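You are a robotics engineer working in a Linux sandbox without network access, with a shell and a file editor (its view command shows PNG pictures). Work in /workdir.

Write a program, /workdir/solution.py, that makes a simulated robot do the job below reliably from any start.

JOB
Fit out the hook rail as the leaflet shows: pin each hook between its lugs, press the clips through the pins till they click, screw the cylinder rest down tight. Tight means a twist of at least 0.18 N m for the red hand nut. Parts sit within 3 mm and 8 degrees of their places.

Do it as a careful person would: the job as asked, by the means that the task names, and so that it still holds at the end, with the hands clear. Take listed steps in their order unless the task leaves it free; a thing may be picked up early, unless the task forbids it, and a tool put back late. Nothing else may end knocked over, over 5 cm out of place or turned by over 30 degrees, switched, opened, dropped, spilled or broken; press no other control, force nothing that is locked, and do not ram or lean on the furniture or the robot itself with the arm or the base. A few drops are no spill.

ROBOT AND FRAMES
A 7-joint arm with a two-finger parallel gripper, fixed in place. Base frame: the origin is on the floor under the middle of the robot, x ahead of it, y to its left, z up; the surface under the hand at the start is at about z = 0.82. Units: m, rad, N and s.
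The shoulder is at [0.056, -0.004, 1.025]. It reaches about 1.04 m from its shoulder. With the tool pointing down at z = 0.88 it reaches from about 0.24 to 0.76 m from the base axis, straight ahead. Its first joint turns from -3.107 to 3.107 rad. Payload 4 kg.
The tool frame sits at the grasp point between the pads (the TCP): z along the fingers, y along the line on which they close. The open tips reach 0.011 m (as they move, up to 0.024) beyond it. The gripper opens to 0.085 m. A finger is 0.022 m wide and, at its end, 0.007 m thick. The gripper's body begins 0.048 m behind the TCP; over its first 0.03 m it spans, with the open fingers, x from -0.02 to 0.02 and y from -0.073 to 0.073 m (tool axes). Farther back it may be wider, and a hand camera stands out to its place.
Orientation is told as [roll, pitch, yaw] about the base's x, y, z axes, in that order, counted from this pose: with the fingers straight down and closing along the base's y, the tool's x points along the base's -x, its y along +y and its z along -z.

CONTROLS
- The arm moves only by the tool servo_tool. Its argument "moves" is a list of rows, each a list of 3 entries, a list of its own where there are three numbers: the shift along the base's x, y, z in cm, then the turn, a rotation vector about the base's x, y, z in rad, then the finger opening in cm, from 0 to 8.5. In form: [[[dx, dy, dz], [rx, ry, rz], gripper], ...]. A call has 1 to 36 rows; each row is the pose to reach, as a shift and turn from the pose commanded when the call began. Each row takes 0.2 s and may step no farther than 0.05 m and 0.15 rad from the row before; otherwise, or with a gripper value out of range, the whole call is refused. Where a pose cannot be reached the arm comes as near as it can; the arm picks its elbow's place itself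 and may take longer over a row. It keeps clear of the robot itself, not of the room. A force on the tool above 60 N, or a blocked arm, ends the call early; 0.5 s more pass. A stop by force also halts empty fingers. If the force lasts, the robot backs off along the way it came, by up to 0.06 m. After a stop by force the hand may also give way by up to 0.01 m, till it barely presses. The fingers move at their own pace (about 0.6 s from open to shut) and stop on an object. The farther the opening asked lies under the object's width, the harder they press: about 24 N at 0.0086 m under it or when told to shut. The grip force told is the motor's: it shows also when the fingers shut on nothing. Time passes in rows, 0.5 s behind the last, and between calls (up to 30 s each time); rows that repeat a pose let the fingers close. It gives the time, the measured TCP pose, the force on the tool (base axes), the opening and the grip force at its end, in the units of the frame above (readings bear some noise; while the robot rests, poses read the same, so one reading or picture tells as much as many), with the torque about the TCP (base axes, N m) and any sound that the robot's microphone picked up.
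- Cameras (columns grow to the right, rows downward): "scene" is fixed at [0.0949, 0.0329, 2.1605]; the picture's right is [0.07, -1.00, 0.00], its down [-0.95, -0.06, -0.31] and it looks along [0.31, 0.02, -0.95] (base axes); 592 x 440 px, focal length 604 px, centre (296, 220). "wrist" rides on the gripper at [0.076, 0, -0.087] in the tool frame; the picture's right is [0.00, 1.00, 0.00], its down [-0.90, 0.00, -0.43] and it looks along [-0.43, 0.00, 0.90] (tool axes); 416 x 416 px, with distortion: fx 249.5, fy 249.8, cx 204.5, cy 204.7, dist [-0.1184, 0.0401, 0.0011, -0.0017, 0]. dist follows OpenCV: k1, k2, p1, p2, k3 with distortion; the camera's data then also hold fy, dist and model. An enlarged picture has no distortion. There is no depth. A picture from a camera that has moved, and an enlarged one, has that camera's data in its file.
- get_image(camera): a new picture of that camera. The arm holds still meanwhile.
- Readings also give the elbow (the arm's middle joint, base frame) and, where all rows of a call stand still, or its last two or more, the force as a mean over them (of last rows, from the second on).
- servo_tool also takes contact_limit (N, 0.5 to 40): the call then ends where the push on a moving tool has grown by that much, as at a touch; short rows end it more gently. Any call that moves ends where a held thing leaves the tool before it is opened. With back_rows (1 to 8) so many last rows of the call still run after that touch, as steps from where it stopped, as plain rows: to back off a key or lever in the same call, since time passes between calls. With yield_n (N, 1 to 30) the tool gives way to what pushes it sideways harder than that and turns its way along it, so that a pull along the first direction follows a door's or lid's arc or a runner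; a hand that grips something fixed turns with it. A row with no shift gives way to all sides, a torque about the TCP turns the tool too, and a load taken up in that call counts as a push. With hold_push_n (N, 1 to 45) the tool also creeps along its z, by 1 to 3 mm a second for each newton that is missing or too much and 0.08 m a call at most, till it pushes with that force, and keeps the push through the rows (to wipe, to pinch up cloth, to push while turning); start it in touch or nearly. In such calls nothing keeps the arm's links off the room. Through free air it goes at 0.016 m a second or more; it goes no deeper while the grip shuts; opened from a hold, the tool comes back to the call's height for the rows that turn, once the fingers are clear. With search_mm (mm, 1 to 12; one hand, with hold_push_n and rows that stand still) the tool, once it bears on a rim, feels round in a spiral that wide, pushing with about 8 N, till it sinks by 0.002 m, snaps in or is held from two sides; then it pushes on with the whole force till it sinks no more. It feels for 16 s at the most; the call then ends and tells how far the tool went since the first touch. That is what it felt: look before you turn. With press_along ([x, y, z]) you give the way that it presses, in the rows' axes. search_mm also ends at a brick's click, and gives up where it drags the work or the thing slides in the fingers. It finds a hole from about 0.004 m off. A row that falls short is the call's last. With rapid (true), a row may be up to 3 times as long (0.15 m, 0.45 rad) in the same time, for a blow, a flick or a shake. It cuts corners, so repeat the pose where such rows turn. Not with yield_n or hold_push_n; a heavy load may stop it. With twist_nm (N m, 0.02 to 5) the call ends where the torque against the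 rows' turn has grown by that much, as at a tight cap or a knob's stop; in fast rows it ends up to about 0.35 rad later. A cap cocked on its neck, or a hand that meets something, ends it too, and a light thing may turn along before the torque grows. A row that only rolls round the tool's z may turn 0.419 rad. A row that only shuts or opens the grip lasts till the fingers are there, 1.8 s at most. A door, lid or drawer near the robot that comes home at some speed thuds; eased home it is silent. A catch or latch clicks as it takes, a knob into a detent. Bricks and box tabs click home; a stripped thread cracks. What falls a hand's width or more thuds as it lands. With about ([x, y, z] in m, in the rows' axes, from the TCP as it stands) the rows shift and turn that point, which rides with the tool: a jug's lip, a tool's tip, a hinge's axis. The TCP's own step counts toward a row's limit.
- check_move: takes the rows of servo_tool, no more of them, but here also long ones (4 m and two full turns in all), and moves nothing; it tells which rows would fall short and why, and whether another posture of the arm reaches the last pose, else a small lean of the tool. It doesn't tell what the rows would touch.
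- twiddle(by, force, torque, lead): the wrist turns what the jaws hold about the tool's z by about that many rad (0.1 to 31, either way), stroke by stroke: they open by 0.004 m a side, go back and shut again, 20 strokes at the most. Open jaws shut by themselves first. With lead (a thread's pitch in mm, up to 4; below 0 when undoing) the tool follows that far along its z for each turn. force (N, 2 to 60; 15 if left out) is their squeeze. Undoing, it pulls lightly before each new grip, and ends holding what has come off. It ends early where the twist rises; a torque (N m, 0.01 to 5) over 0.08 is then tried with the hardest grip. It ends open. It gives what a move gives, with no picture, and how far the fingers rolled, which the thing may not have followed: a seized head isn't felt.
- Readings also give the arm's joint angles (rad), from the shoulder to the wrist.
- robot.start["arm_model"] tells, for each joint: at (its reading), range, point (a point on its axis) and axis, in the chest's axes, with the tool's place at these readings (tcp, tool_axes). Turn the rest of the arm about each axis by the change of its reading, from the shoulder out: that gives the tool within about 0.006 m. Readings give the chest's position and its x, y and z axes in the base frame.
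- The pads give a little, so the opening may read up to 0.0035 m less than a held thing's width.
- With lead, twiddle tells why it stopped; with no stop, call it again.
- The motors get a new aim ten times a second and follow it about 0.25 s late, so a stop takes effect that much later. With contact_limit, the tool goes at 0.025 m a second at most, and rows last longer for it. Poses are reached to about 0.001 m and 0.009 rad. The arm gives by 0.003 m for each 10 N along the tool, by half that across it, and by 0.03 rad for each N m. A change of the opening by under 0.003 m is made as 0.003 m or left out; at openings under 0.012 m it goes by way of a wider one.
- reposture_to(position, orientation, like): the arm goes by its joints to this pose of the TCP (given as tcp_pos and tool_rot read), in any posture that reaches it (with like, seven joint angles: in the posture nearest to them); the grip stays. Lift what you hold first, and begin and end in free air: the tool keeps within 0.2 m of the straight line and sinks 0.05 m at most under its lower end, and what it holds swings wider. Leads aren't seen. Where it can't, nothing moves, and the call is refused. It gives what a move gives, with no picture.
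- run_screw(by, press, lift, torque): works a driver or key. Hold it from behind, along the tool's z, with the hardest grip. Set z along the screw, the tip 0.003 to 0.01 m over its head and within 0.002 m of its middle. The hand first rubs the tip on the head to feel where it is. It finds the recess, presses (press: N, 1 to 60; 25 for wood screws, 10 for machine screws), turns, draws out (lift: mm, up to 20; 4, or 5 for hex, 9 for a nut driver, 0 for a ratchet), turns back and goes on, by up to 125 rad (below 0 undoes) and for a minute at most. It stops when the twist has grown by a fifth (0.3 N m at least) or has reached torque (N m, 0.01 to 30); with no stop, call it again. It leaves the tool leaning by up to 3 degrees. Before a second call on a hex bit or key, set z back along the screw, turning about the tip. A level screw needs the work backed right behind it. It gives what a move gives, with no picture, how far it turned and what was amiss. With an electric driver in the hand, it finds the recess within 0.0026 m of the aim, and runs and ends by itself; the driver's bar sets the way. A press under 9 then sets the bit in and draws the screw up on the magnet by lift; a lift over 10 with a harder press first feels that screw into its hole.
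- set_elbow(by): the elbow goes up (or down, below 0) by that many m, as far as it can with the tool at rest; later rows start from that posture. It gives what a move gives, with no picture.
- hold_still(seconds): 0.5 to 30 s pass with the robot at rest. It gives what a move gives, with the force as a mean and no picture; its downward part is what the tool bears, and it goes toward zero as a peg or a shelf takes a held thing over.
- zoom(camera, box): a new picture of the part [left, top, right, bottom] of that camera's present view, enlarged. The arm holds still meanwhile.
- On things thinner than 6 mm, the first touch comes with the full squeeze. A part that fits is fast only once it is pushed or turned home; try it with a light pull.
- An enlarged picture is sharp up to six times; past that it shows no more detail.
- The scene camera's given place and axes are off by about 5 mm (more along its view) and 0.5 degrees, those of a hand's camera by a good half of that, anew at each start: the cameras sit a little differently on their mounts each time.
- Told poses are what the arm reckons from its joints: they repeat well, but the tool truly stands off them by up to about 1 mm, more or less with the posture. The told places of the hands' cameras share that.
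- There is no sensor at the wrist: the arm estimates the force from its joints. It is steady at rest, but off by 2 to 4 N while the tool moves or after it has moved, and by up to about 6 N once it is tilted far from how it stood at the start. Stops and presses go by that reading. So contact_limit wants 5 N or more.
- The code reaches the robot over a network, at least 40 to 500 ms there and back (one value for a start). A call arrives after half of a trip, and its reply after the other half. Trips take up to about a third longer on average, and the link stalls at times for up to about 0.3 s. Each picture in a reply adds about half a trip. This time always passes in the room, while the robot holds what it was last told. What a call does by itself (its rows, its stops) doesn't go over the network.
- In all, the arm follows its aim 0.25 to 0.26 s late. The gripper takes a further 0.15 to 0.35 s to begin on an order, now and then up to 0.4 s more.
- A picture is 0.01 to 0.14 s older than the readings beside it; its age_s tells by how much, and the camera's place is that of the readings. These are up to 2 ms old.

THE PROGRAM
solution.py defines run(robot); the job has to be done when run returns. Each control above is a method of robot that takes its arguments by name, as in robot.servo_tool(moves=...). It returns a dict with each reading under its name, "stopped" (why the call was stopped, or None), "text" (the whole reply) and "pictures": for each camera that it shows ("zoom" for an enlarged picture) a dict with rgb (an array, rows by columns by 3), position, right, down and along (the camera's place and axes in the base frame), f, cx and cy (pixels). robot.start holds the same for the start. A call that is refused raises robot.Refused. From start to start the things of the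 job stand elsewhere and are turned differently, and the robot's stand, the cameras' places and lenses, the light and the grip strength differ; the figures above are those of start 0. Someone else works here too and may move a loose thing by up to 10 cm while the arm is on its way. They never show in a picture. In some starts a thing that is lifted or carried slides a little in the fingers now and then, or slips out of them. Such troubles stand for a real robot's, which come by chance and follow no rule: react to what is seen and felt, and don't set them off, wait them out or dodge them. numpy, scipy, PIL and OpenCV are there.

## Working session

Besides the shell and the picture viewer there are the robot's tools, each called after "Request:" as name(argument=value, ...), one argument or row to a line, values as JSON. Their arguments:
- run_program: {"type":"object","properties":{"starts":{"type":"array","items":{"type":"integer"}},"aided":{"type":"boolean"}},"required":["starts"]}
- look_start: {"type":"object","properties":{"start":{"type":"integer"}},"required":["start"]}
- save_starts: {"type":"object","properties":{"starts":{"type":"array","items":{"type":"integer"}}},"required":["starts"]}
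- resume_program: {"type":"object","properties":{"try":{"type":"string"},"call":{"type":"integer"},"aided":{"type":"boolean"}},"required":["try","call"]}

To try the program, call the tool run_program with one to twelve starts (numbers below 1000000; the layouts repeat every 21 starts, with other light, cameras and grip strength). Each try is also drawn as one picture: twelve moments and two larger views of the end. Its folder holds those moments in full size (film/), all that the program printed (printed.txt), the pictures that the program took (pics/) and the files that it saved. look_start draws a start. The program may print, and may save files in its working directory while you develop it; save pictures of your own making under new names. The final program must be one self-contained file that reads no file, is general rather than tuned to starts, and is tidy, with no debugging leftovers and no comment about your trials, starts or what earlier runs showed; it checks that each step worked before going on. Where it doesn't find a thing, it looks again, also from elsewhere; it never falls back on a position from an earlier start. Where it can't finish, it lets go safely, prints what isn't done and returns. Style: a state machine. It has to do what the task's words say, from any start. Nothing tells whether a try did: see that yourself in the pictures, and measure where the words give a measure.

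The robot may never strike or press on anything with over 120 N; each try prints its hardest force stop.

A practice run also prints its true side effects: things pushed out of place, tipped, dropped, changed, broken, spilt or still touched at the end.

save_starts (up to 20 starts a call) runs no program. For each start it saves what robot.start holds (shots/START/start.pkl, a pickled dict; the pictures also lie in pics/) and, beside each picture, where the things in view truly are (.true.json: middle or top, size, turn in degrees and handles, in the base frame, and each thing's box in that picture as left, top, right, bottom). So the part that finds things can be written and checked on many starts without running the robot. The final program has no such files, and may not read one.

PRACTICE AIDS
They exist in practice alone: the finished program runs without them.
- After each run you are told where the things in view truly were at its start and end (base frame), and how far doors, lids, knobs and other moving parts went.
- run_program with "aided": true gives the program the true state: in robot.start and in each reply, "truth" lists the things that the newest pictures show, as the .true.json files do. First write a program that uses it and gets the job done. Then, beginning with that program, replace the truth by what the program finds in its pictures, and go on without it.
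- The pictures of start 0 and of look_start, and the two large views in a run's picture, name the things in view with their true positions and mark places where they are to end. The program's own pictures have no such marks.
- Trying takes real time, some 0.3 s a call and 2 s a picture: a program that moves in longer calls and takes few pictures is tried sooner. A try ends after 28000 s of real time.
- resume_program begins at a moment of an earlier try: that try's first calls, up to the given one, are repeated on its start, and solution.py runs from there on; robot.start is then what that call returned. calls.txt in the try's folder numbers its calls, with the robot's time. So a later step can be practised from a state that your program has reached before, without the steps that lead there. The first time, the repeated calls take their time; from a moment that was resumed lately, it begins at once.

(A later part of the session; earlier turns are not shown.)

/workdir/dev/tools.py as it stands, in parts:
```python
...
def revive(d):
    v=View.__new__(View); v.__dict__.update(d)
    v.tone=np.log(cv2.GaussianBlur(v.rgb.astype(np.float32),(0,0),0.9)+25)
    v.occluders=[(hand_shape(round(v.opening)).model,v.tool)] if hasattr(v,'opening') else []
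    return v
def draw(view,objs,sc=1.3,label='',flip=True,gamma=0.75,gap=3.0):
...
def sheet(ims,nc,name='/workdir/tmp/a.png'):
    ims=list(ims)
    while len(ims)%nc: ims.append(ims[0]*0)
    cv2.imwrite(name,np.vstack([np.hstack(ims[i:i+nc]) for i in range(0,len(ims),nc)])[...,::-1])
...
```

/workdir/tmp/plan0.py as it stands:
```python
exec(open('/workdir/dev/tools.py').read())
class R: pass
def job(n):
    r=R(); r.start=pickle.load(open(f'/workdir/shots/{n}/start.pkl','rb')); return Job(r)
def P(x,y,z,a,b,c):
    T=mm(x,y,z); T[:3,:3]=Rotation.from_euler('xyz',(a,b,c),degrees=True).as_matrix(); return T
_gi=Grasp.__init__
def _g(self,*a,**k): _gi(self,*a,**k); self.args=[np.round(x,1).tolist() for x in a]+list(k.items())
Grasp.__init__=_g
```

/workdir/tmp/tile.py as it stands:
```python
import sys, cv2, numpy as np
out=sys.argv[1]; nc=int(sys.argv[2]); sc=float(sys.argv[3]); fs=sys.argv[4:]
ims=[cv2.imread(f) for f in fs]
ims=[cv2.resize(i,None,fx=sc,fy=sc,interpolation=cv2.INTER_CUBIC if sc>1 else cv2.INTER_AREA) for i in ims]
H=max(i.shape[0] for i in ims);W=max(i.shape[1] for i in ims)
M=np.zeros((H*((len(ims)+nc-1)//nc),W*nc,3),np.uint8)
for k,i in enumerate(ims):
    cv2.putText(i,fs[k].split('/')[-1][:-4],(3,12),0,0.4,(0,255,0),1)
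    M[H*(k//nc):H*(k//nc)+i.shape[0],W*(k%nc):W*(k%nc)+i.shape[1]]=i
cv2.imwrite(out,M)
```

```bash
cd /workdir; d=$(ls -d runs/* | tail -1); cat $d/printed.txt | tail -20; cut -c1-220 $d/log.txt | head -120
```

```text
Trouble: the hand nut keeps shifting in the fingers.
Trouble: the hand nut keeps shifting in the fingers.
Trouble: the hand nut keeps shifting in the fingers.
Trouble: the hand nut keeps shifting in the fingers.
Trouble: the hand nut keeps shifting in the fingers.
Trouble: the hand nut keeps shifting in the fingers.
Trouble: the hand nut keeps shifting in the fingers.
Trouble: the hand nut keeps shifting in the fingers.
Trouble: the hand nut keeps shifting in the fingers.
Trouble: the hand nut keeps shifting in the fingers.
Trouble: the hand nut keeps shifting in the fingers.
Trouble: the hand nut keeps shifting in the fingers.
[0] == survey  t 0
[6]   fit PADS [5, 6] 0.76 1054 d [-2.62  1.67  1.99  0.15 -0.19 -0.16]
[7]   fit LEAFLET [7] 0.86 129 d [11.15  4.88  0.14  0.04 -0.01  2.01]
[32]   mount [-1.83 -1.24 -2.79  0.17  0.09  0.2 ] rail [625.87  84.14 819.85   0.04  -0.04 -89.98] missing ['left pin', 'right pin']
[32] == find cylinder hook t 73
[36]   fit CYLINDER_HOOK [36] 0.87 439 d [ 0.02  0.   -0.03  0.   -0.    0.02]
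[38]   fit CYLINDER_HOOK [36, 38] 0.83 677 d [-0.  0.  0.  0.  0. -0.]
[38] == judge cylinder hook t 89
[38]   seat miss [ 541.23  343.37  840.5     0.04   -0.03 -122.11] fitted False
[38] == pick cylinder hook t 89
[38]   grasp [[0, -8, 68], 12, 0.0, -90, ('lean', 0), ('depth', 18)] gap 24 slant 0 0.0 s
[41]   fit CYLINDER_HOOK [41] 0.76 224 d [-0.4   0.2  -0.24  0.07  0.11 -0.16]
[48] == carry cylinder hook t 110
[49]   fit CYLINDER_HOOK [49] 0.84 198 d [ 0.2   0.12 -0.16  0.18 -0.09 -0.57]
[49]   fit CYLINDER_HOOK [49] 0.84 197 d [ 0.19  0.05 -0.45  0.44 -0.06 -0.64]
[49]   hold change (tool axes) [-0.09  0.02  0.18 -0.09  0.18  0.57] w 12.0
[52]   fit CYLINDER_HOOK [52] 0.89 197 d [ 0.13  0.08 -0.09  0.3  -0.1  -0.2 ]
[52]   fit CYLINDER_HOOK [52] 0.89 194 d [ 0.14 -0.03 -0.56  0.78 -0.08 -0.13]
[52]   hold change (tool axes) [-0.28 -0.02  0.13 -0.1   0.3   0.2 ] w 12.0
[52] == set_down cylinder hook t 115
[57] == push_in cylinder hook t 124
[58]   part vs goal [-0.31  0.32  6.48  0.2   0.05 -0.11]
[59]   part vs goal [-0.32 -0.09 -1.02  0.2   0.05 -0.11]
[61] == check cylinder hook t 136
[68]   fit CYLINDER_HOOK [68] 0.84 418 d [ 0.01  0.01 -0.    0.   -0.    0.  ]
[71]   fit CYLINDER_HOOK [68, 71] 0.79 544 d [-0. -0.  0. -0.  0. -0.]
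[71] == judge cylinder hook t 157
[71]   seat miss [ 0.15 -0.1   0.18  0.18 -0.15  0.43] fitted True
[71] == find left pin t 157
[77]   fit PIN [77] 0.22 225 d [ 4.56  3.28  3.61  0.51 -0.73 -0.87]
[77]   fit PIN [77] 0.33 249 d [ 0.08  0.04 -0.17 -0.01 -0.27 -0.08]
[84]   fit PIN [84] 0.73 270 d [ 0.72  0.01 -0.6   0.87  0.   -0.06]
[84]   fit PIN [84] 0.72 268 d [ 0.02 -0.   -0.01 -0.09  0.    0.01]
[86]   fit PIN [84, 86] 0.74 549 d [-0.26  0.01  0.2  -0.5  -0.04  0.01]
[86]   fit PIN [84, 86] 0.73 549 d [ 0.   -0.   -0.    0.01  0.    0.  ]
[86] == judge left pin t 196
[86]   seat miss [ 594.18 -147.19  842.24    1.48    0.03    4.87] fitted False
[86] == pick left pin t 196
[86]   grasp [[-4.9, 0.0, 0.0], 22.0, 1.0, 0, 0, -5, 10, 3] gap 34 slant 5 0.3 s
[90]   fit PIN [90] 0.72 269 d [ 0.07  0.28 -0.02  0.06  0.14  0.02]
[100] == carry left pin t 226
[101]   fit PIN [101] 0.71 244 d [ 1.18 -0.12 -0.54 -0.15 -0.16  0.44]
[101]   fit PIN [101] 0.73 241 d [ 2.28 -0.09 -1.55 -0.34 -0.53  0.42]
[101]   hold change (tool axes) [-1.12 -0.16  0.66  0.11 -0.16 -0.46] w 21.6
[107]   fit PIN [107] 0.82 240 d [-0.17 -0.02  0.05 -0.26 -0.02  0.04]
[107]   fit PIN [107] 0.82 244 d [-0.29 -0.02  0.17 -0.4  -0.04  0.04]
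[107]   hold change (tool axes) [ 0.17 -0.02 -0.06  0.25 -0.03 -0.06] w 21.6
[107] == set_down left pin t 242
[113] == push_in left pin t 254
[114]   part vs goal [-5.49  0.47 -0.51  0.08  0.15  0.22]
[115]   part vs goal [ 0.04 -0.39 -0.77  0.19  0.32  0.23]
[117] == check left pin t 268
[122]   fit PIN [122] 0.76 240 d [-1.06 -0.06  0.31 -2.22  0.09 -0.16]
[122]   fit PIN [122] 0.77 240 d [ 0.    0.01 -0.02 -0.33 -0.01 -0.  ]
[124]   fit PIN [122, 124] 0.68 465 d [ 0.13  0.17 -0.51  0.17 -0.18 -0.13]
[124]   fit PIN [122, 124] 0.68 463 d [ 0.    0.   -0.01  0.   -0.01 -0.  ]
[124] == judge left pin t 281
[124]   seat miss [-0.87 -0.31 -1.   -3.27  0.24 -0.05] fitted True
[124] == find left clip t 281
[129]   fit CLIP [129] 0.75 274 d [ 1.44  0.06 -0.29 -2.31 -0.45 -0.03]
[131]   fit CLIP [129, 131] 0.75 354 d [-0.3   0.05  0.62  0.13 -0.62 -0.12]
[131] == judge left clip t 299
[131]   seat miss [ 595.56 -257.79  828.08   -2.23   -1.11  -85.32] fitted False
[131] == pick left clip t 299
[131]   grasp [[0.0, 9.4, 37.8], 21.3, 0.0, 180, 0, -10, 3] gap 33 slant 9 0.0 s
[135]   fit CLIP [135] 0.67 267 d [-0.39  0.1  -0.41 -0.03  1.12  0.04]
[145] == carry left clip t 329
[146]   fit CLIP [146] 0.69 318 d [-0.39  0.14 -0.47  0.63  0.21 -0.27]
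[146]   fit CLIP [146] 0.7 319 d [-0.79  0.1  -1.04  0.59 -0.15 -0.22]
[146]   hold change (tool axes) [-0.15  0.28  0.4   0.66 -0.21  0.16] w 21.2
[150]   fit CLIP [150] 0.73 313 d [-0.4  -0.11 -0.42 -0.29 -0.18  0.19]
[150]   fit CLIP [150] 0.74 310 d [-1.18 -0.22 -1.44 -0.37 -0.83  0.07]
[150]   hold change (tool axes) [-0.46 -0.09  0.55 -0.32  0.18 -0.14] w 21.2
[150] == set_down left clip t 337
[156] == push_in left clip t 348
[157]   part vs goal [-0.08  0.34 13.6   0.08 -0.03 -0.01]
[158]   part vs goal [-0.43  0.44  0.8   0.13  0.14  0.1 ]
[160] == check left clip t 360
[167]   fit CLIP [167] 0.87 141 d [ 0.06  0.21 -2.17 -0.13 -0.58 -0.94]
[170]   fit CLIP [167, 170] 0.74 388 d [-0.26 -2.06  2.88 -5.55  0.31 -0.18]
[170] == judge left clip t 383
[170]   seat miss [-0.69 -1.39  1.51 -5.55 -0.09 -1.03] fitted True
[170] == find hose hook t 383
[175]   fit HOSE_HOOK [175] 0.87 147 d [ 0.   -0.02  0.13 -0.03  0.   -0.01]
[178]   fit HOSE_HOOK [175, 178] 0.82 548 d [-0.  0. -0.  0.  0. -0.]
[178] == judge hose hook t 400
[178]   seat miss [ 576.82  399.22  840.71   -0.01   -0.04 -122.31] fitted False
[178] == pick hose hook t 400
[178]   grasp [[0, -5, 37], 12, 0.0, -90, ('lean', 0), ('depth', 11)] gap 24 slant 0 0.0 s
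[182]   fit HOSE_HOOK [182] 0.93 252 d [ 0.04 -0.04 -0.04 -0.04  0.03  0.04]
[192] == carry hose hook t 429
[193]   fit HOSE_HOOK [193] 0.84 218 d [-0.03  0.04 -0.26  0.03 -0.73  0.06]
[193]   fit HOSE_HOOK [193] 0.84 221 d [ 0.    0.01 -0.35  0.16 -0.79  0.15]
[193]   hold change (tool axes) [ 0.02 -0.5   0.26 -0.73  0.03 -0.06] w 12.0
[198]   fit HOSE_HOOK [198] 0.86 216 d [-0.14  0.1  -0.02  0.31  0.25 -0.42]
[198]   fit HOSE_HOOK [198] 0.86 216 d [-0.14  0.08 -0.1   0.47  0.27 -0.44]
[198]   hold change (tool axes) [-0.1  -0.01  0.05  0.26  0.32  0.41] w 12.0
[198] == set_down hose hook t 438
[203] == push_in hose hook t 447
[204]   part vs goal [-0.14 -0.53  5.93 -0.15 -0.16  0.06]
[205]   part vs goal [-0.05  0.27 -0.66  0.08 -0.16  0.06]
[207] == check hose hook t 459
[211]   fit HOSE_HOOK [211] 0.81 361 d [-0.02 -0.    0.02 -0.01 -0.01  0.01]
[217]   fit HOSE_HOOK [211, 217] 0.84 585 d [-0. -0. -0. -0.  0.  0.]
[217] == judge hose hook t 480
[217]   seat miss [ 0.19 -0.55 -0.03 -0.25  0.01  0.34] fitted True
[217] == find right pin t 480
[223]   fit PIN [223] 0.17 173 d [-2.6   0.48 -3.57 -0.43 -3.95  4.18]
[223]   fit PIN [223] 0.18 189 d [ 0.   -0.1  -0.02  0.61  0.08  0.06]
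[230]   fit PIN [230] 0.74 295 d [ 0.28 -0.47 -0.39  0.54  0.07 -0.29]
[230]   fit PIN [230] 0.74 278 d [-0.29  0.    0.25  0.64  0.02 -0.01]
[232]   fit PIN [230, 232] 0.7 546 d [ 0.42  0.02 -0.24 -0.1  -0.03  0.16]
[232]   fit PIN [230, 232] 0.7 548 d [ 0.   -0.   -0.   -0.11 -0.    0.  ]
[232] == judge right pin t 513
[232]   seat miss [ 599.01 -202.07  842.21    1.06    0.06    4.96] fitted False
[232] == pick right pin t 513
[232]   grasp [[-4.9, 0.0, 0.0], 22.0, 1.0, 0, 0, -5, 10, 3] gap 34 slant 5 0.2 s
[236]   fit PIN [236] 0.73 272 d [ 0.05  0.13 -0.04  0.01  0.13 -0.06]
[242] == carry right pin t 537
[243]   fit PIN [243] 0.74 243 d [ 1.26  0.06 -0.38  0.47 -0.17  0.27]
```

```bash
cd /workdir; d=runs/015_start0; cut -c1-200 $d/log.txt | sed -n 121,215p | grep -v "fit " ; grep -n "sound\|click" $d/log.txt | head; sed -n 156,160p $d/calls.txt
```

```text
[243]   hold change (tool axes) [-1.23  0.04  0.5  -0.49 -0.17 -0.23] w 21.6
[247]   hold change (tool axes) [ 0.1  -0.04  0.    0.1  -0.24 -0.13] w 21.6
[247] == set_down right pin t 545
[253] == push_in right pin t 556
[254]   part vs goal [-6.69 -0.34 -0.63 -0.13  0.02 -0.41]
[255]   part vs goal [ 0.22 -0.6  -0.69 -0.19  0.25 -0.52]
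[257] == check right pin t 570
[264] == judge right pin t 584
[264]   seat miss [-1.17 -0.31 -0.71  1.47  0.36  0.24] fitted True
[264] == find right clip t 584
[271] == judge right clip t 600
[271]   seat miss [ 651.63 -253.41  827.69   -2.45   -1.22  -84.59] fitted False
[271] == pick right clip t 600
[271]   grasp [[0.0, 9.4, 37.8], 21.3, 0.7, 180, -10, -10, 3] gap 33 slant 12 0.0 s
[283] == carry right clip t 626
[284]   hold change (tool axes) [-0.4   0.24  0.17  0.54 -0.65  0.1 ] w 20.8
[291]   hold change (tool axes) [-0.14 -0.04  0.2  -0.19 -0.11 -0.3 ] w 20.8
[291] == set_down right clip t 642
[295] == push_in right clip t 650
[296]   part vs goal [-0.14  0.05 14.3   0.13  0.08  0.01]
[297]   call servo_tool {'contact_limit': 38} stop: None {} F [-0.95 -0.5   5.25] M [0.03 0.09 0.1 ] w 20.8
[297]   part vs goal [-0.23 -0.34  0.82 -0.04  0.08  0.03]
[299] == check right clip t 661
[306] == judge right clip t 680
[306]   seat miss [ 0.42 -1.72  0.84 -6.55 -1.   -1.77] fitted False
[306] == pick right clip t 680
[306]   grasp [[0.0, 9.4, 37.8], 21.3, 0.0, 180, 0, -10, 3] gap 33 slant 10 0.0 s
[317] == push_on right clip t 701
[318]   hold change (tool axes) [-0.55 -0.56  0.01 -2.06 -1.11 -0.05] w 21.2
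[318] == push_in right clip t 701
[319]   call servo_tool {'contact_limit': 38} stop: None {} F [-1.52  0.29  6.07] M [ 0.14 -0.05  0.17] w 21.2
[319]   part vs goal [-1.54 -2.99  0.62 -9.09  1.02 -1.36]
[321] == check right clip t 709
[329] == judge right clip t 726
[329]   seat miss [  0.05  -2.88   2.17 -10.06  -1.19   0.92] fitted False
[329] == pick right clip t 726
[329]   grasp [[0.0, 9.4, 37.8], 21.3, 0.7, 180, 10, -10, 3] gap 33 slant 21 0.0 s
[340] == carry right clip t 749
[341]   hold change (tool axes) [-0.06 -0.05  0.46  0.73  0.02 -0.25] w 20.8
[343]   hold change (tool axes) [-0.24 -0.01  0.36  0.07  0.25  0.19] w 20.8
[343] == set_down right clip t 751
[349] == push_in right clip t 762
[350]   part vs goal [-0.47  0.08 14.16 -0.14  0.11  0.15]
[351]   call servo_tool {'contact_limit': 38} stop: None {} F [ 0.36 -0.72  4.95] M [ 0.04 -0.03  0.09] w 20.8
[351]   part vs goal [-0.35 -1.08  0.55 -0.48  0.12  0.21]
[353] == check right clip t 774
[360] == judge right clip t 792
[360]   seat miss [ 0.27 -1.63  0.5   2.52 -0.02 -0.39] fitted True
[360] == find cylinder rest t 792
[367] == judge cylinder rest t 809
[367]   seat miss [440.96  81.76 819.54  -0.13  -0.16  58.31] fitted False
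[367] == pick cylinder rest t 809
[367]   grasp [[0.0, -33.9, 12.0], 3.2, 0.0, 180, ('lean', 0), ('depth', 6.5)] gap 15 slant 0 0.0 s
[378] == carry cylinder rest t 834
[379]   hold change (tool axes) [ 0.38 -0.63  0.12  0.11  0.06 -0.51] w 3.6
[384]   hold change (tool axes) [ 0.08 -0.02 -0.23 -0.53 -0.33  0.01] w 3.6
[384] == set_down cylinder rest t 844
[386] == push_in cylinder rest t 848
[387]   part vs goal [ 0.17  0.04  6.   -0.   -0.21 -0.14]
[388]   part vs goal [ 0.1   0.   -0.44  0.11 -0.09 -0.14]
156 348.3 s servo_tool
157 351.2 s servo_tool
158 354.9 s servo_tool
159 357.4 s servo_tool
160 359.8 s servo_tool
```

```bash
cd /workdir; cat > tmp/show.py <<'E'
# usage: show.py run nc scale n1 n2 ... (suffix '-' = no overlay)
exec(open('/workdir/dev/tools.py').read())
d=sys.argv[1]; d=sorted(glob.glob(f'/workdir/runs/{d}*'))[-1]
D=pickle.load(open(d+'/data.pkl','rb')); V={v['n']:v for v in D['views']}; ims=[]
for a in sys.argv[4:]:
    n=int(a.rstrip('-')); fs=[f for f in D['fits'] if n in f[0] and f[1] not in (None,'PADS')]
    fs=[f for f in fs if f[0]==fs[-1][0]][-1:] if a[-1]!='-' else []
    ims.append(draw(revive(V[n]),[(globals()[f[1]].model,f[3]) for f in fs],float(sys.argv[3]),a+' '+' '.join(f'{f[1]} {f[4]:.2f}' for f in fs),gap=5))
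sheet(ims,int(sys.argv[2]))
E
python3 tmp/show.py 015 3 1.0 107 122 124 150 167 170
```

```text
(no output)
```

View /workdir/tmp/a.png

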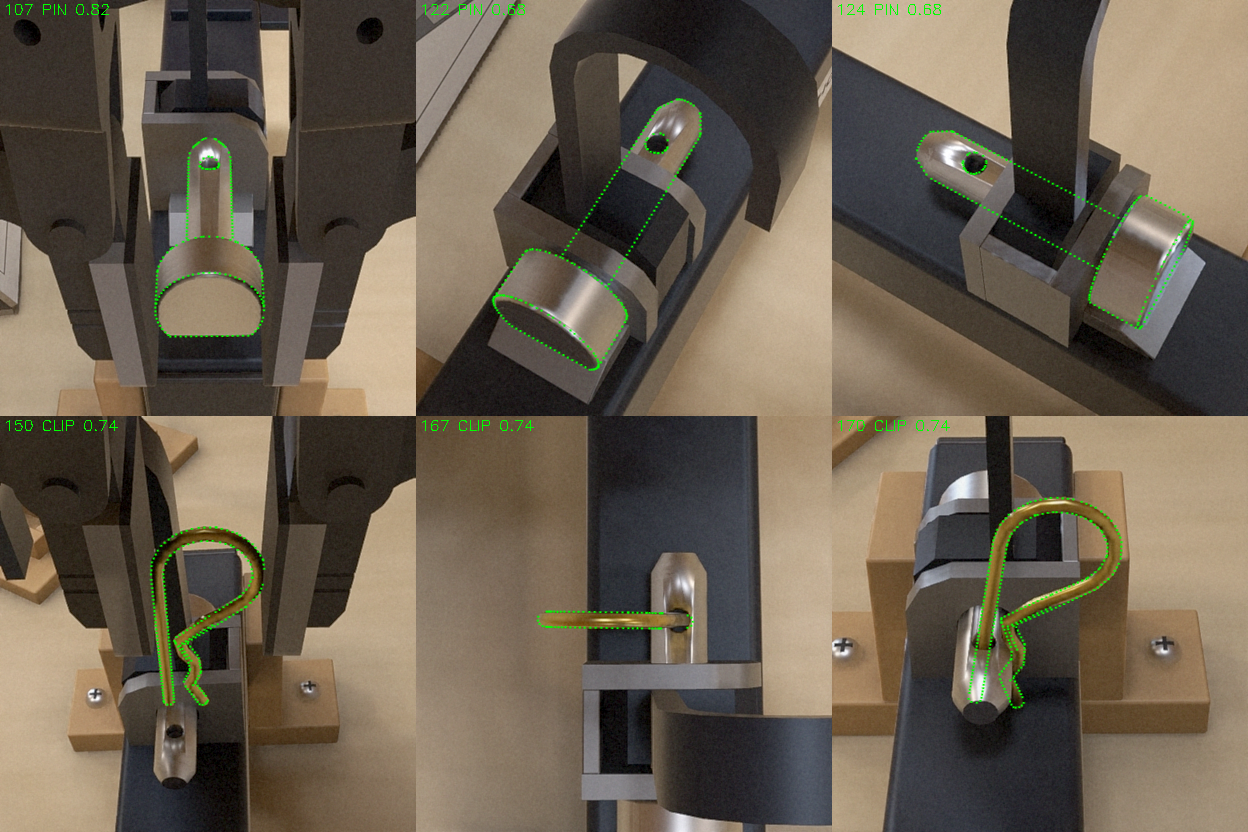

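```bash
cd /workdir; cat > solution.py <<'E'
import numpy as np
def run(robot):
    r=robot.start; z0=r['tcp_pos'][2]; print(r['text'][:900])
    for k in range(15):
        r=robot.servo_tool(moves=[[[0,0,-0.15],[0,0,0],0]]*3)
        ex={q:r[q] for q in r if q not in ('t','tcp_pos','tool_rot','force','torque','opening','finger_force','joint angles','elbow','chest position','chest axes','text','pictures','stopped','truth','mean force')}
        print(k,round(13.6-1.5*(k+1),1),round(13.6+(r['tcp_pos'][2]-z0)*1000,2),np.round(r['force'],1),r['stopped'],ex,[l for l in r['text'].split('\n') if 'ound' in l or 'click' in l])
    r=robot.zoom(camera='wrist',box=[140,100,280,240])
E
```

```text
(no output)
```

Request:
resume_program(
  try="runs/015_start0",
  call=157,
  aided=true,
)

```text
start 0: the program ran to its end; ended at 374 s after 16 calls; force stops 0; side effects: hr clip0 is still touched; picture: runs/016_start0/film.png
truly, at the start (base frame, m): cylinder hook middle [0.533, 0.349, 0.873], turned -122.0 degrees; clevis pin middle [0.609, -0.145, 0.845], turned 5.0 degrees; hose hook middle [0.569, 0.404, 0.865], turned -122.0 degrees; clevis pin middle [0.614, -0.2, 0.845], turned 5.0 degrees; cylinder rest middle [0.454, 0.074, 0.828], turned 58.0 degrees; hitch clip middle [0.605, -0.256, 0.852], turned -85.0 degrees; hitch clip middle [0.661, -0.251, 0.852], turned -85.0 degrees; red hand nut middle [0.466, -0.159, 0.83], turned -23.0 degrees; pin block middle [0.618, -0.199, 0.832], turned -85.0 degrees; leaflet middle [0.816, -0.02, 0.953], turned -84.0 degrees
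truly, at the end (base frame, m): cylinder hook middle [0.616, 0.189, 0.931], turned -90.0 degrees; clevis pin middle [0.625, 0.186, 0.901], turned -91.0 degrees; hose hook middle [0.569, 0.404, 0.865], turned -122.0 degrees; clevis pin middle [0.614, -0.2, 0.845], turned 5.0 degrees; cylinder rest middle [0.454, 0.074, 0.828], turned 58.0 degrees; hitch clip middle [0.636, 0.171, 0.909], turned -90.0 degrees; red hand nut middle [0.466, -0.159, 0.83], turned -23.0 degrees; hook block middle [0.558, 0.372, 0.829], turned -122.0 degrees; leaflet middle [0.816, -0.02, 0.953], turned -84.0 degrees; pin block middle [0.618, -0.199, 0.832], turned -85.0 degrees
t: 351.2
tcp_pos: [0.6372, 0.1643, 0.9536]
tool_rot: [0.054, -0.17, 1.566]
force: [-0.6, -1.5, -1.0]
mean force: [-0.56, -1.49, -0.97]
torque: [0.15, 0.04, 0.11]
opening: 0.0212
finger_force: 23.7
joint angles: [0.374, 0.799, 0.436, 1.009, -0.485, 1.447, -1.546]
elbow: [0.345, 0.1049, 1.3159]
joints allow a turn about the tool's z of: [1.745, -5.236]
chest position: [-0.0, 0.0, 1.025]
chest axes: [[1.0, 0.0, 0.0], [0.0, 1.0, 0.0], [0.0, 0.0, 1.0]]
0 12.1 12.5 [-0.2 -2.2 -1.3] None {"joints allow a turn about the tool's z of": [1.745, -5.236]} []
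1 10.6 10.6 [-0.4 -1.8 -1.6] None {"joints allow a turn about the tool's z of": [1.745, -5.236]} []
2 9.1 9.8 [-0.8 -2.  -1.5] None {"joints allow a turn about the tool's z of": [1.745, -5.236]} []
3 7.6 8.0 [-0.4 -0.9 -1. ] None {"joints allow a turn about the tool's z of": [1.745, -5.236]} []
4 6.1 6.6 [-0.6 -1.3 -0.4] None {"joints allow a turn about the tool's z of": [1.745, -5.236]} []
5 4.6 5.2 [-0.4 -1.2 -0.3] None {"joints allow a turn about the tool's z of": [1.745, -5.236]} []
6 3.1 2.7 [ 0.4  0.1 -0.5] None {"joints allow a turn about the tool's z of": [1.745, -5.236]} []
7 1.6 2.0 [-0.1 -0.5 -0.8] None {"joints allow a turn about the tool's z of": [1.745, -5.236]} []
8 0.1 1.1 [-0.1  0.5 -0.2] None {"joints allow a turn about the tool's z of": [1.745, -5.236]} []
9 -1.4 0.8 [-0.3  0.5  2. ] None {"joints allow a turn about the tool's z of": [1.745, -5.236]} []
10 -2.9 0.6 [-0.4  0.4  3.4] None {"joints allow a turn about the tool's z of": [1.745, -5.236]} []
11 -4.4 -0.0 [1.  1.2 4.7] None {"joints allow a turn about the tool's z of": [1.745, -5.236]} []
12 -5.9 -0.2 [0.8 0.2 5.7] None {"joints allow a turn about the tool's z of": [1.745, -5.236]} []
13 -7.4 -2.1 [ 2.  -0.1  4.9] None {"joints allow a turn about the tool's z of": [1.745, -5.236]} []
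14 -8.9 -2.6 [2.  0.  6.3] None {"joints allow a turn about the tool's z of": [1.745, -5.236]} []
```

```bash
cd /workdir; cat > solution.py <<'E'
import numpy as np
def run(robot):
    r=robot.start; z0=r['tcp_pos'][2]
    def rep(tag,r):
        ex={q:r[q] for q in r if q not in ('t','tcp_pos','tool_rot','force','torque','opening','finger_force','joint angles','elbow','chest position','chest axes','text','pictures','stopped','truth','mean force') and 'allow' not in q}
        z=robot.zoom(camera='wrist',box=[140,90,270,220]); c=[t for t in z['truth'] if 'clip' in str(t)]
        print(tag,round(13.6+(r['tcp_pos'][2]-z0)*1000,2),np.round(r['force'],1),r['opening'],r['stopped'],ex,c[:1] if tag=='start' else [x.get('middle') for x in c],list(r['pictures']))
    rep('start',r)
    r=robot.servo_tool(moves=[[[0,0,-0.1*k],[0,0,0],0] for k in range(1,12)]); rep('down',r)
    for f in (3,6,9,12,16,20,25):
        r=robot.servo_tool(moves=[[[0,0,0],[0,0,0],0]]*6,hold_push_n=f,press_along=[0,0,-1]); rep(f,r)
        if r['tcp_pos'][2]<z0-0.022: break
E
```

```text
(no output)
```

Request:
resume_program(
  try="runs/015_start0",
  call=157,
  aided=true,
)

```text
start 0: the program ran to its end; ended at 375 s after 17 calls; force stops 0; side effects: hr clip0 is still touched; picture: runs/017_start0/film.png
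truly, at the start (base frame, m): cylinder hook middle [0.533, 0.349, 0.873], turned -122.0 degrees; clevis pin middle [0.609, -0.145, 0.845], turned 5.0 degrees; hose hook middle [0.569, 0.404, 0.865], turned -122.0 degrees; clevis pin middle [0.614, -0.2, 0.845], turned 5.0 degrees; cylinder rest middle [0.454, 0.074, 0.828], turned 58.0 degrees; hitch clip middle [0.605, -0.256, 0.852], turned -85.0 degrees; hitch clip middle [0.661, -0.251, 0.852], turned -85.0 degrees; red hand nut middle [0.466, -0.159, 0.83], turned -23.0 degrees; pin block middle [0.618, -0.199, 0.832], turned -85.0 degrees; leaflet middle [0.816, -0.02, 0.953], turned -84.0 degrees
truly, at the end (base frame, m): cylinder hook middle [0.616, 0.189, 0.931], turned -90.0 degrees; clevis pin middle [0.626, 0.186, 0.901], turned -90.0 degrees; hose hook middle [0.569, 0.404, 0.865], turned -122.0 degrees; clevis pin middle [0.614, -0.2, 0.845], turned 5.0 degrees; cylinder rest middle [0.454, 0.074, 0.828], turned 58.0 degrees; hitch clip middle [0.637, 0.171, 0.909], turned -90.0 degrees; red hand nut middle [0.466, -0.159, 0.83], turned -23.0 degrees; hook block middle [0.558, 0.372, 0.829], turned -122.0 degrees; leaflet middle [0.816, -0.02, 0.953], turned -84.0 degrees; pin block middle [0.618, -0.199, 0.832], turned -85.0 degrees
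start 13.6 [-0.6 -1.5 -1. ] 0.0212 None {'arm_model': {'at': [-0.71244, 0.41853, -1.20969, 1.37654, 0.3906, 1.60605, 2.68938], 'range': [[-3.05433, 3.05433], [-2.19911, 2.19911], [-3.05433, 3.05433], [0.03491, 2.53073], [-3.05433, 3.05433], [-2.04204, 2.04204], [-3.05433, 3.05433]], 'point': [[0.06, 0.0, -0.1284], [0.0565, -0.0041, 0.0], [0.117, -0.0648, 0.1922], [0.1791, -0.1154, 0.3869], [0.3638, -0.0192, 0.3967], [0.459, 0.0272, 0.4004], [0.459, 0.0273, 0.233]], 'axis': [[0.0, 0.0, 1.0], [0.6537, 0.7568, 0.0], [-0.3076, 0.2657, -0.9137], [-0.4159, 0.8261, 0.3803], [-0.8991, -0.4363, -0.0354], [-0.4366, 0.8997, -0.0002], [-0.0002, 0.0002, 1.0]], 'slides': [False, False, False, False, False, False, False], 'tcp': [0.459, 0.0273, 0.0909], 'tool_axes': [[-1.0, 0.0004, -0.0002], [0.0004, 1.0, -0.0002], [0.0002, -0.0002, -1.0]]}} [{'name': 'hitch clip', 'centre': [0.636, 0.171, 0.924], 'size': [0.002, 0.021, 0.048], 'yaw': -90.0, 'tilt': 3, 'foot_top_z': [0.9, 0.948]}] []
down 2.5 [ 0.8 -0.5 -1. ] 0.0212 None {} [None] []
3 0.6 [ 0.  -0.6  3.4] 0.0212 None {} [None] []
6 0.1 [ 0.5 -1.   5.3] 0.0212 None {} [None] []
9 -2.9 [ 2.1 -0.8  7.7] 0.0208 None {} [None] []
12 -3.0 [ 1.8 -0.7 12. ] 0.0208 None {} [None] []
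16 -3.1 [ 1.4 -0.7 16.2] 0.0208 None {} [None] []
20 -3.2 [ 0.7 -1.  20.2] 0.0208 None {} [None] []
25 -3.5 [-0.5 -1.4 25.6] 0.0208 None {} [None] []
```

```bash
cd /workdir; ls runs/017_start0/pics | head -30; python3 tmp/tile.py tmp/a.png 3 1.0 $(ls runs/017_start0/pics/*zoom*.png | sed -n '2p;3p;4p;5p;6p;9p')
```

```text
194_zoom.json
194_zoom.png
196_zoom.json
196_zoom.png
198_zoom.json
198_zoom.png
200_zoom.json
200_zoom.png
202_zoom.json
202_zoom.png
204_zoom.json
204_zoom.png
207_zoom.json
207_zoom.png
209_zoom.json
209_zoom.png
211_zoom.json
211_zoom.png
```

View /workdir/tmp/a.png

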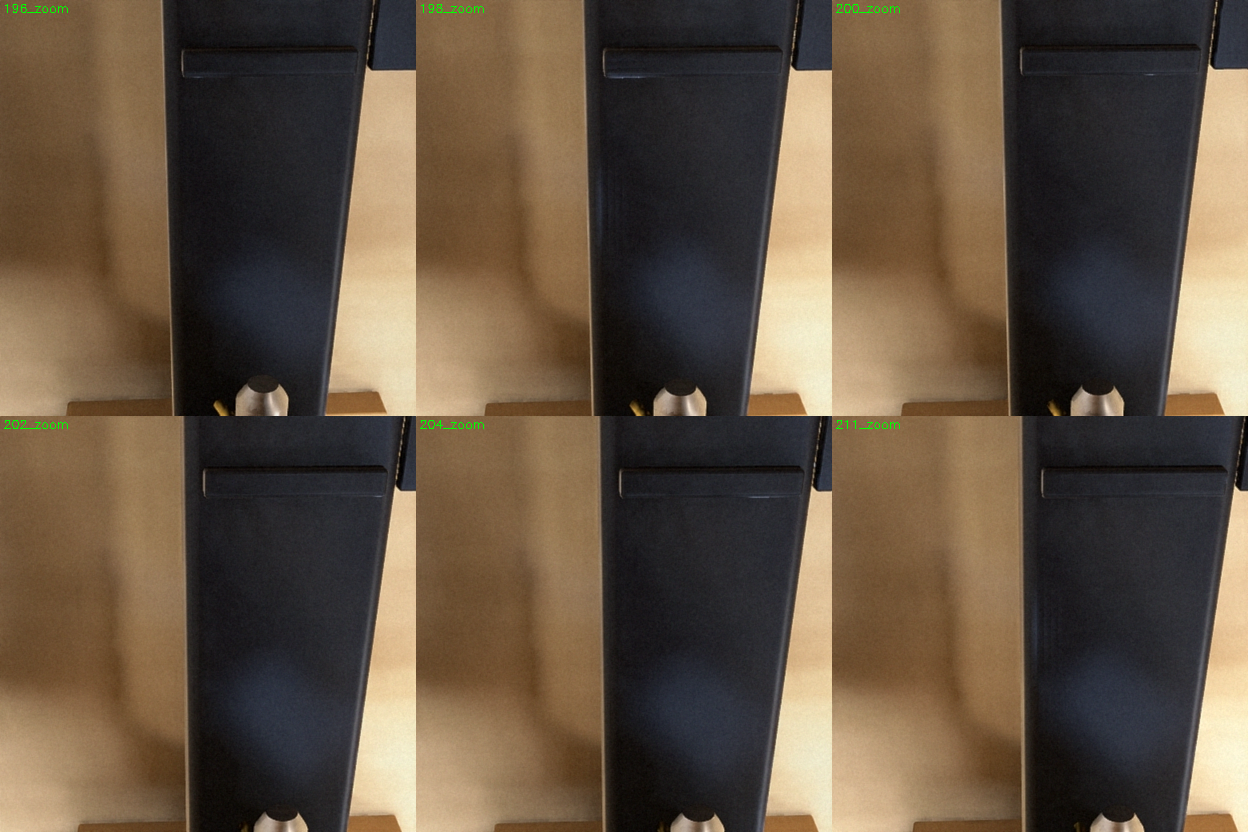

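```bash
cd /workdir; cat > solution.py <<'E'
import numpy as np
def run(robot):
    r=robot.start; z0=r['tcp_pos'][2]
    def rep(tag,r):
        ex={q:r[q] for q in r if q not in ('arm_model','t','tcp_pos','tool_rot','force','torque','opening','finger_force','joint angles','elbow','chest position','chest axes','text','pictures','stopped','truth','mean force') and 'allow' not in q}
        z=robot.zoom(camera='wrist',box=[120,195,280,355]); c=[t for t in z['truth'] if 'clip' in str(t) or 'pin' in str(t)]
        print(tag,round(13.6+(r['tcp_pos'][2]-z0)*1000,2),np.round(r['force'],1),r['opening'],r['stopped'],ex,[(x['centre'],x.get('tilt'),x.get('foot_top_z')) for x in c],len(r['text'].split('\n')))
    rep('start',r)
    r=robot.servo_tool(moves=[[[0,0,-0.1*k],[0,0,0],0] for k in range(1,12)]); rep('down',r)
    for f in (3,6,9,16,25,35):
        r=robot.servo_tool(moves=[[[0,0,0],[0,0,0],0]]*6,hold_push_n=f,press_along=[0,0,-1]); rep(f,r)
        if r['tcp_pos'][2]<z0-0.022: break
    print(r['text'])
    r=robot.servo_tool(moves=[[[0,0,0.15*k],[0,0,0],0] for k in range(1,10)]+[[[0,0,1.35],[0,0,0],0]]*3,contact_limit=6); rep('up',r)
    r=robot.servo_tool(moves=[[[0,0,0],[0,0,0],3.3]]*4); rep('open',r)
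E
```

```text
(no output)
```

Request:
resume_program(
  try="runs/015_start0",
  call=157,
  aided=true,
)

```text
start 0: the program ran to its end; ended at 379 s after 19 calls; force stops 0; side effects: none; picture: runs/018_start0/film.png
truly, at the start (base frame, m): cylinder hook middle [0.533, 0.349, 0.873], turned -122.0 degrees; clevis pin middle [0.609, -0.145, 0.845], turned 5.0 degrees; hose hook middle [0.569, 0.404, 0.865], turned -122.0 degrees; clevis pin middle [0.614, -0.2, 0.845], turned 5.0 degrees; cylinder rest middle [0.454, 0.074, 0.828], turned 58.0 degrees; hitch clip middle [0.605, -0.256, 0.852], turned -85.0 degrees; hitch clip middle [0.661, -0.251, 0.852], turned -85.0 degrees; red hand nut middle [0.466, -0.159, 0.83], turned -23.0 degrees; pin block middle [0.618, -0.199, 0.832], turned -85.0 degrees; leaflet middle [0.816, -0.02, 0.953], turned -84.0 degrees
truly, at the end (base frame, m): cylinder hook middle [0.616, 0.189, 0.931], turned -90.0 degrees; clevis pin middle [0.625, 0.187, 0.901], turned -90.0 degrees; hose hook middle [0.569, 0.404, 0.865], turned -122.0 degrees; clevis pin middle [0.614, -0.2, 0.845], turned 5.0 degrees; cylinder rest middle [0.454, 0.074, 0.828], turned 58.0 degrees; hitch clip middle [0.636, 0.173, 0.911], turned -84.0 degrees; red hand nut middle [0.466, -0.159, 0.83], turned -23.0 degrees; hook block middle [0.558, 0.372, 0.829], turned -122.0 degrees; leaflet middle [0.816, -0.02, 0.953], turned -84.0 degrees; pin block middle [0.618, -0.199, 0.832], turned -85.0 degrees
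 0.948]), ([0.618, -0.199, 0.832], 0, [0.82, 0.845])] 13
down 2.9 [ 0.2 -0.9 -0.9] 0.0212 None {} [([0.625, 0.185, 0.901], 3, [0.891, 0.91]), ([0.614, -0.2, 0.845], 2, [0.836, 0.854]), ([0.635, 0.171, 0.913], 3, [0.889, 0.938]), ([0.618, -0.199, 0.832], 0, [0.82, 0.845])] 12
3 0.8 [-0.7 -0.4  3.1] 0.0212 None {} [([0.625, 0.186, 0.901], 4, [0.891, 0.911]), ([0.614, -0.2, 0.845], 2, [0.836, 0.854]), ([0.636, 0.171, 0.911], 3, [0.887, 0.936]), ([0.618, -0.199, 0.832], 0, [0.82, 0.845])] 13
6 0.4 [-1.  -0.5  5.7] 0.0212 None {} [([0.625, 0.186, 0.901], 6, [0.89, 0.912]), ([0.614, -0.2, 0.845], 2, [0.836, 0.854]), ([0.636, 0.171, 0.911], 3, [0.886, 0.935]), ([0.618, -0.199, 0.832], 0, [0.82, 0.845])] 13
9 -2.5 [ 1.  -1.2  5.7] 0.0212 None {} [([0.625, 0.186, 0.901], 6, [0.89, 0.912]), ([0.614, -0.2, 0.845], 2, [0.836, 0.854]), ([0.636, 0.171, 0.909], 10, [0.884, 0.935]), ([0.618, -0.199, 0.832], 0, [0.82, 0.845])] 13
16 -3.2 [-0.4 -1.7 16.1] 0.0208 None {} [([0.625, 0.186, 0.901], 7, [0.89, 0.913]), ([0.614, -0.2, 0.845], 2, [0.836, 0.854]), ([0.636, 0.171, 0.909], 11, [0.883, 0.935]), ([0.618, -0.199, 0.832], 0, [0.82, 0.845])] 13
25 -3.5 [-1.1 -2.3 25.4] 0.0208 None {} [([0.625, 0.186, 0.901], 9, [0.889, 0.913]), ([0.614, -0.2, 0.845], 2, [0.836, 0.854]), ([0.637, 0.171, 0.909], 11, [0.883, 0.935]), ([0.618, -0.199, 0.832], 0, [0.82, 0.845])] 13
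35 -3.5 [-3.3 -3.  35. ] 0.0208 None {} [([0.625, 0.186, 0.901], 14, [0.888, 0.914]), ([0.614, -0.2, 0.845], 2, [0.836, 0.854]), ([0.637, 0.171, 0.909], 11, [0.883, 0.934]), ([0.618, -0.199, 0.832], 0, [0.82, 0.845])] 13
t: 371.1
tcp_pos: [0.6405, 0.1646, 0.9365]
tool_rot: [0.04, -0.187, 1.569]
force: [-3.3, -3.0, 35.0]
mean force: [-3.02, -2.96, 32.97]
torque: [0.34, 0.55, 0.16]
opening: 0.0208
finger_force: 24.0
joint angles: [0.365, 0.81, 0.424, 1.047, -0.499, 1.388, -1.52]
elbow: [0.3478, 0.104, 1.3129]
joints allow a turn about the tool's z of: [1.745, -5.236]
chest position: [-0.0007, -0.0004, 1.0248]
chest axes: [[1.0, 0.0, 0.0008], [0.0, 1.0, 0.0002], [-0.0008, -0.0002, 1.0]]
up -3.1 [ 1.6 -1.5 16.9] 0.0208 None {} [([0.625, 0.186, 0.901], 15, [0.888, 0.914]), ([0.614, -0.2, 0.845], 2, [0.836, 0.854]), ([0.637, 0.172, 0.909], 10, [0.883, 0.935]), ([0.618, -0.199, 0.832], 0, [0.82, 0.845])] 13
open -3.6 [-1.5  0.1 -0.1] 0.0328 None {} [([0.625, 0.187, 0.901], 3, [0.891, 0.91]), ([0.614, -0.2, 0.845], 2, [0.836, 0.854]), ([0.636, 0.173, 0.911], 9, [0.885, 0.936]), ([0.618, -0.199, 0.832], 0, [0.82, 0.845])] 13
```

```bash
cd /workdir; python3 tmp/tile.py tmp/a.png 3 1.0 $(ls runs/018_start0/pics/*zoom*.png | sed -n '2p;4p;5p;8p;9p;10p')
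```

```text
(no output)
```

View /workdir/tmp/a.png

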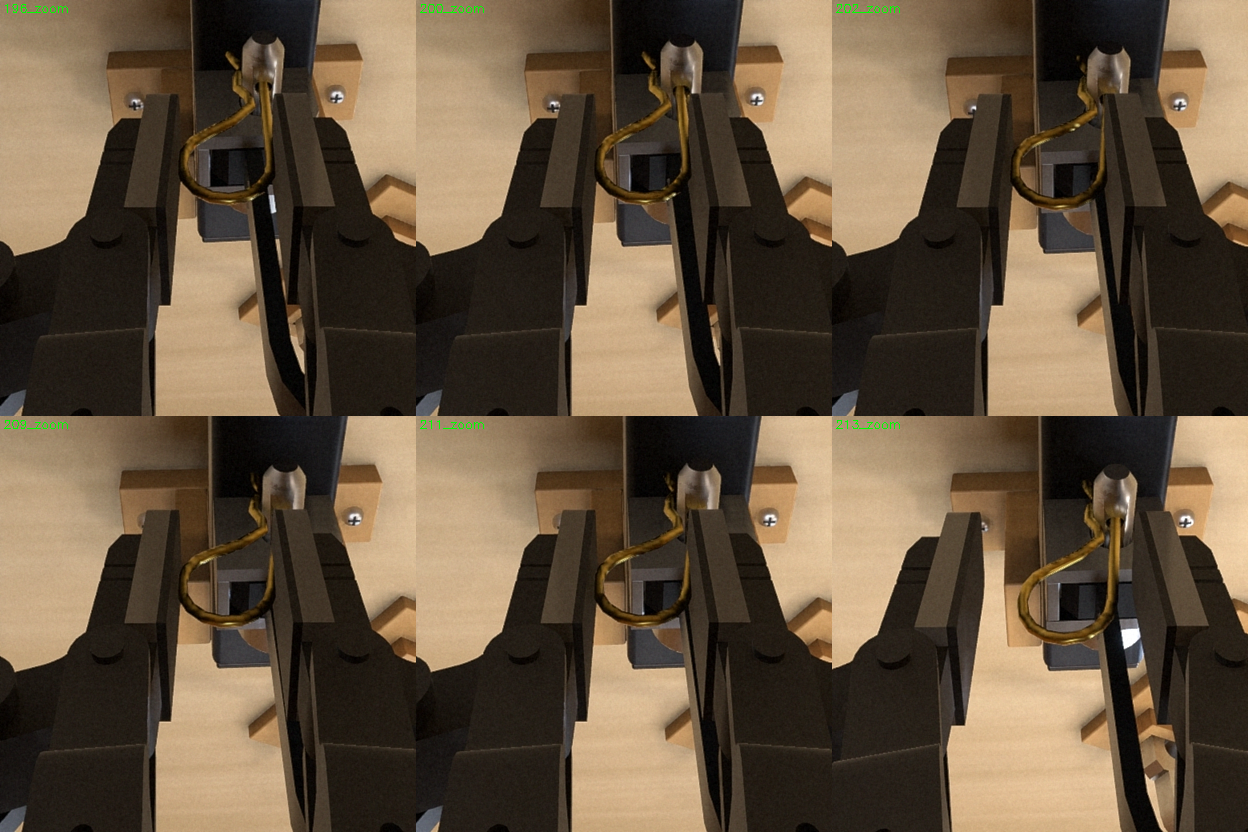

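View /workdir/runs/018_start0/film.png

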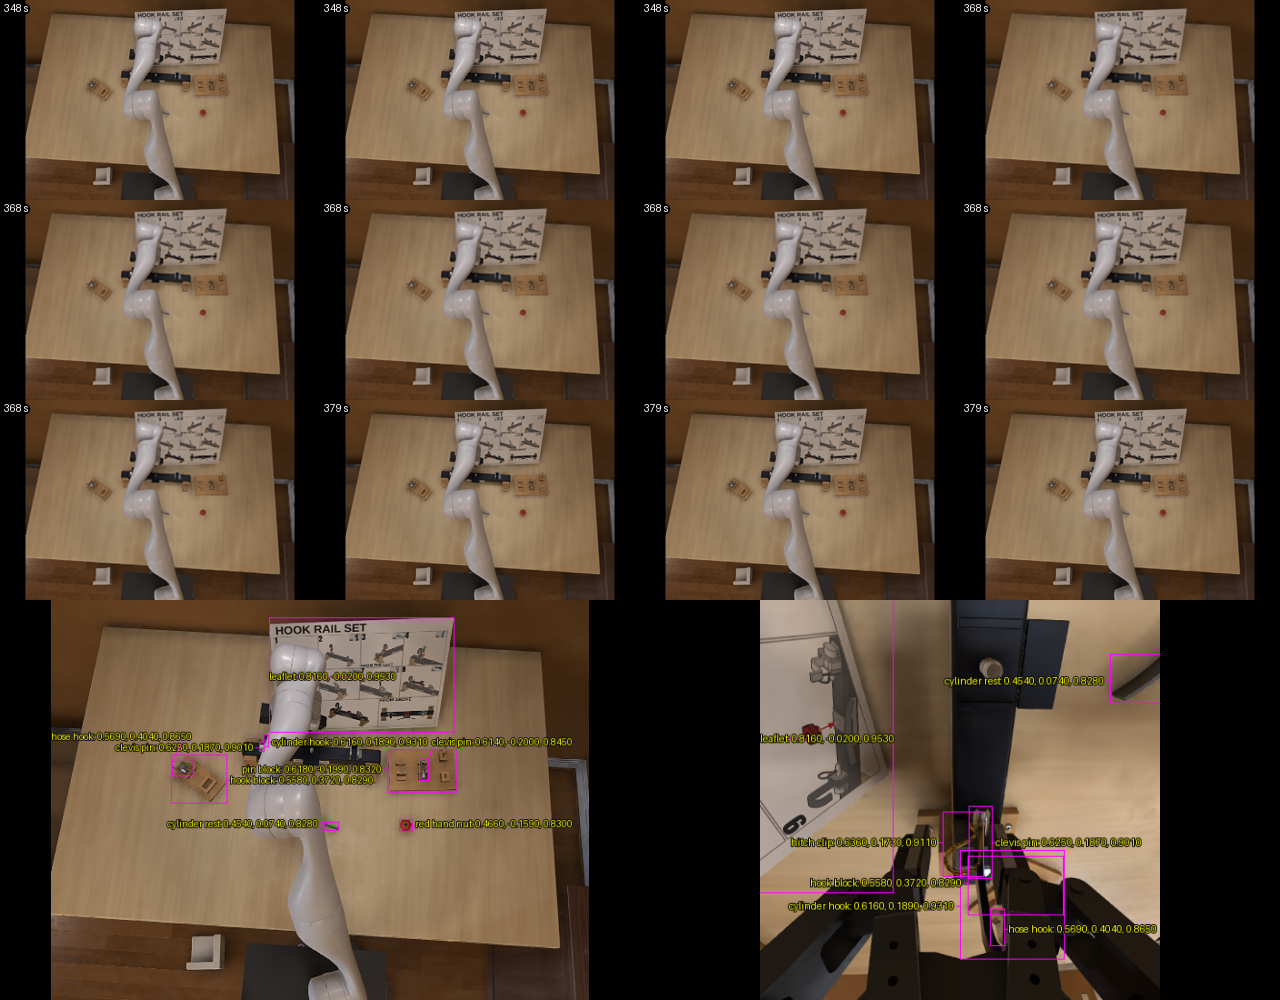

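```bash
cd /workdir; ls runs/018_start0 runs/018_start0/film; cat start0/pics/000_scene.true.json 2>/dev/null | head -c 1500; cat shots/0/pics/*wrist*.true.json | head -c 1500; ls tmp/*.png | head -40
```

```text
runs/018_start0:
calls.txt
film
film.png
pics
printed.txt
solution.py

runs/018_start0/film:
00_348s.png
01_348s.png
02_348s.png
03_368s.png
04_368s.png
05_368s.png
06_368s.png
07_368s.png
08_368s.png
09_379s.png
10_379s.png
11_379s.png
{"time_s": 0.0, "things": [{"name": "cylinder hook", "centre": [0.533, 0.349, 0.873], "size": [0.012, 0.044, 0.091], "yaw": -122.0, "tilt": 0, "foot_top_z": [0.828, 0.919], "box": [381, 190, 421, 220]}, {"name": "clevis pin", "centre": [0.609, -0.145, 0.845], "size": [0.053, 0.022, 0.017], "yaw": 5.0, "tilt": 2, "foot_top_z": [0.836, 0.854], "box": [95, 220, 112, 247]}, {"name": "hose hook", "centre": [0.569, 0.404, 0.865], "size": [0.012, 0.041, 0.075], "yaw": -122.0, "tilt": 0, "foot_top_z": [0.828, 0.903], "box": [404, 208, 421, 226]}, {"name": "clevis pin", "centre": [0.614, -0.2, 0.845], "size": [0.053, 0.022, 0.017], "yaw": 5.0, "tilt": 2, "foot_top_z": [0.836, 0.854], "box": [65, 222, 83, 251]}, {"name": "cylinder rest", "centre": [0.454, 0.074, 0.828], "size": [0.121, 0.063, 0.016], "yaw": 58.0, "tilt": 0, "foot_top_z": [0.82, 0.836], "box": [191, 119, 257, 180]}, {"name": "hitch clip", "centre": [0.605, -0.256, 0.852], "size": [0.002, 0.021, 0.048], "yaw": -85.0, "tilt": 2, "foot_top_z": [0.827, 0.876], "box": [33, 228, 45, 246]}, {"name": "hitch clip", "centre": [0.661, -0.251, 0.852], "size": [0.002, 0.021, 0.048], "yaw": -85.0, "tilt": 2, "foot_top_z": [0.827, 0.876], "box": [45, 253, 56, 273]}, {"name": "red hand nut", "centre": [0.466, -0.159, 0.83], "size": [0.03, 0.026, 0.02], "yaw": -23.0, "tilt": 0, "foot_top_z":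 [0.82, 0.84], "box": [73, 142, 95, 163]}, {"name": "pin block", "centre": [0.618, -0.199, 0.832], "size": [0.17, 0.11, 0.025], "yaw": -85.0, "tilt"tmp/a.png
tmp/b.png
tmp/m_scene_0.png
tmp/m_scene_12.png
tmp/m_scene_18.png
tmp/m_scene_6.png
tmp/m_wrist_0.png
tmp/m_wrist_12.png
```

```bash
cd /workdir; ls pics | head; for d in runs/00[2-7]*; do echo $d $(ls $d/pics/*.png | wc -l) $(ls $d | tr '\n' ' '); done; python3 tmp/tile.py tmp/a.png 6 0.45 $(ls runs/004_start0/pics/*.png | head -24)
```

```text
runs/002_start1 2 pics
runs/003_start5 12 calls.txt film film.png pics printed.txt solution.py
runs/004_start0 6 calls.txt film film.png pics printed.txt solution.py
runs/005_start0 71 calls.txt data.pkl film film.png pics printed.txt solution.py
runs/006_start0 2 calls.txt film film.png pics printed.txt solution.py
runs/007_start0 28 calls.txt data.pkl film film.png pics printed.txt solution.py
```

View /workdir/tmp/a.png

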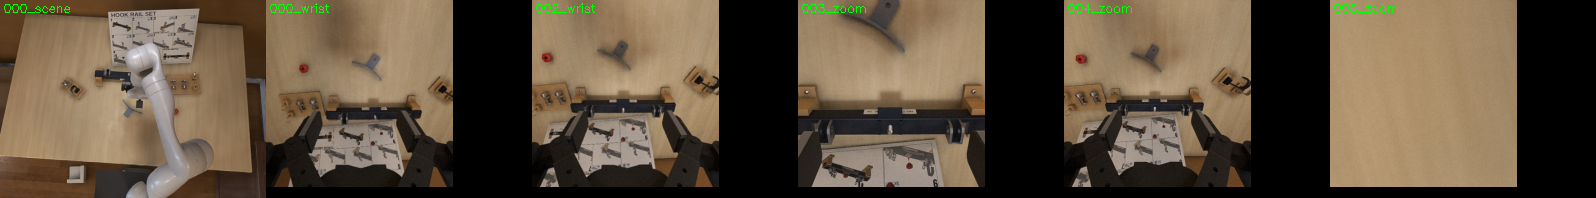

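```bash
cd /workdir; python3 tmp/tile.py tmp/a.png 10 0.3 $(ls runs/003_start5/pics/*zoom*.png runs/007_start0/pics/*zoom*.png | head -40)
```

```text
(no output)
```

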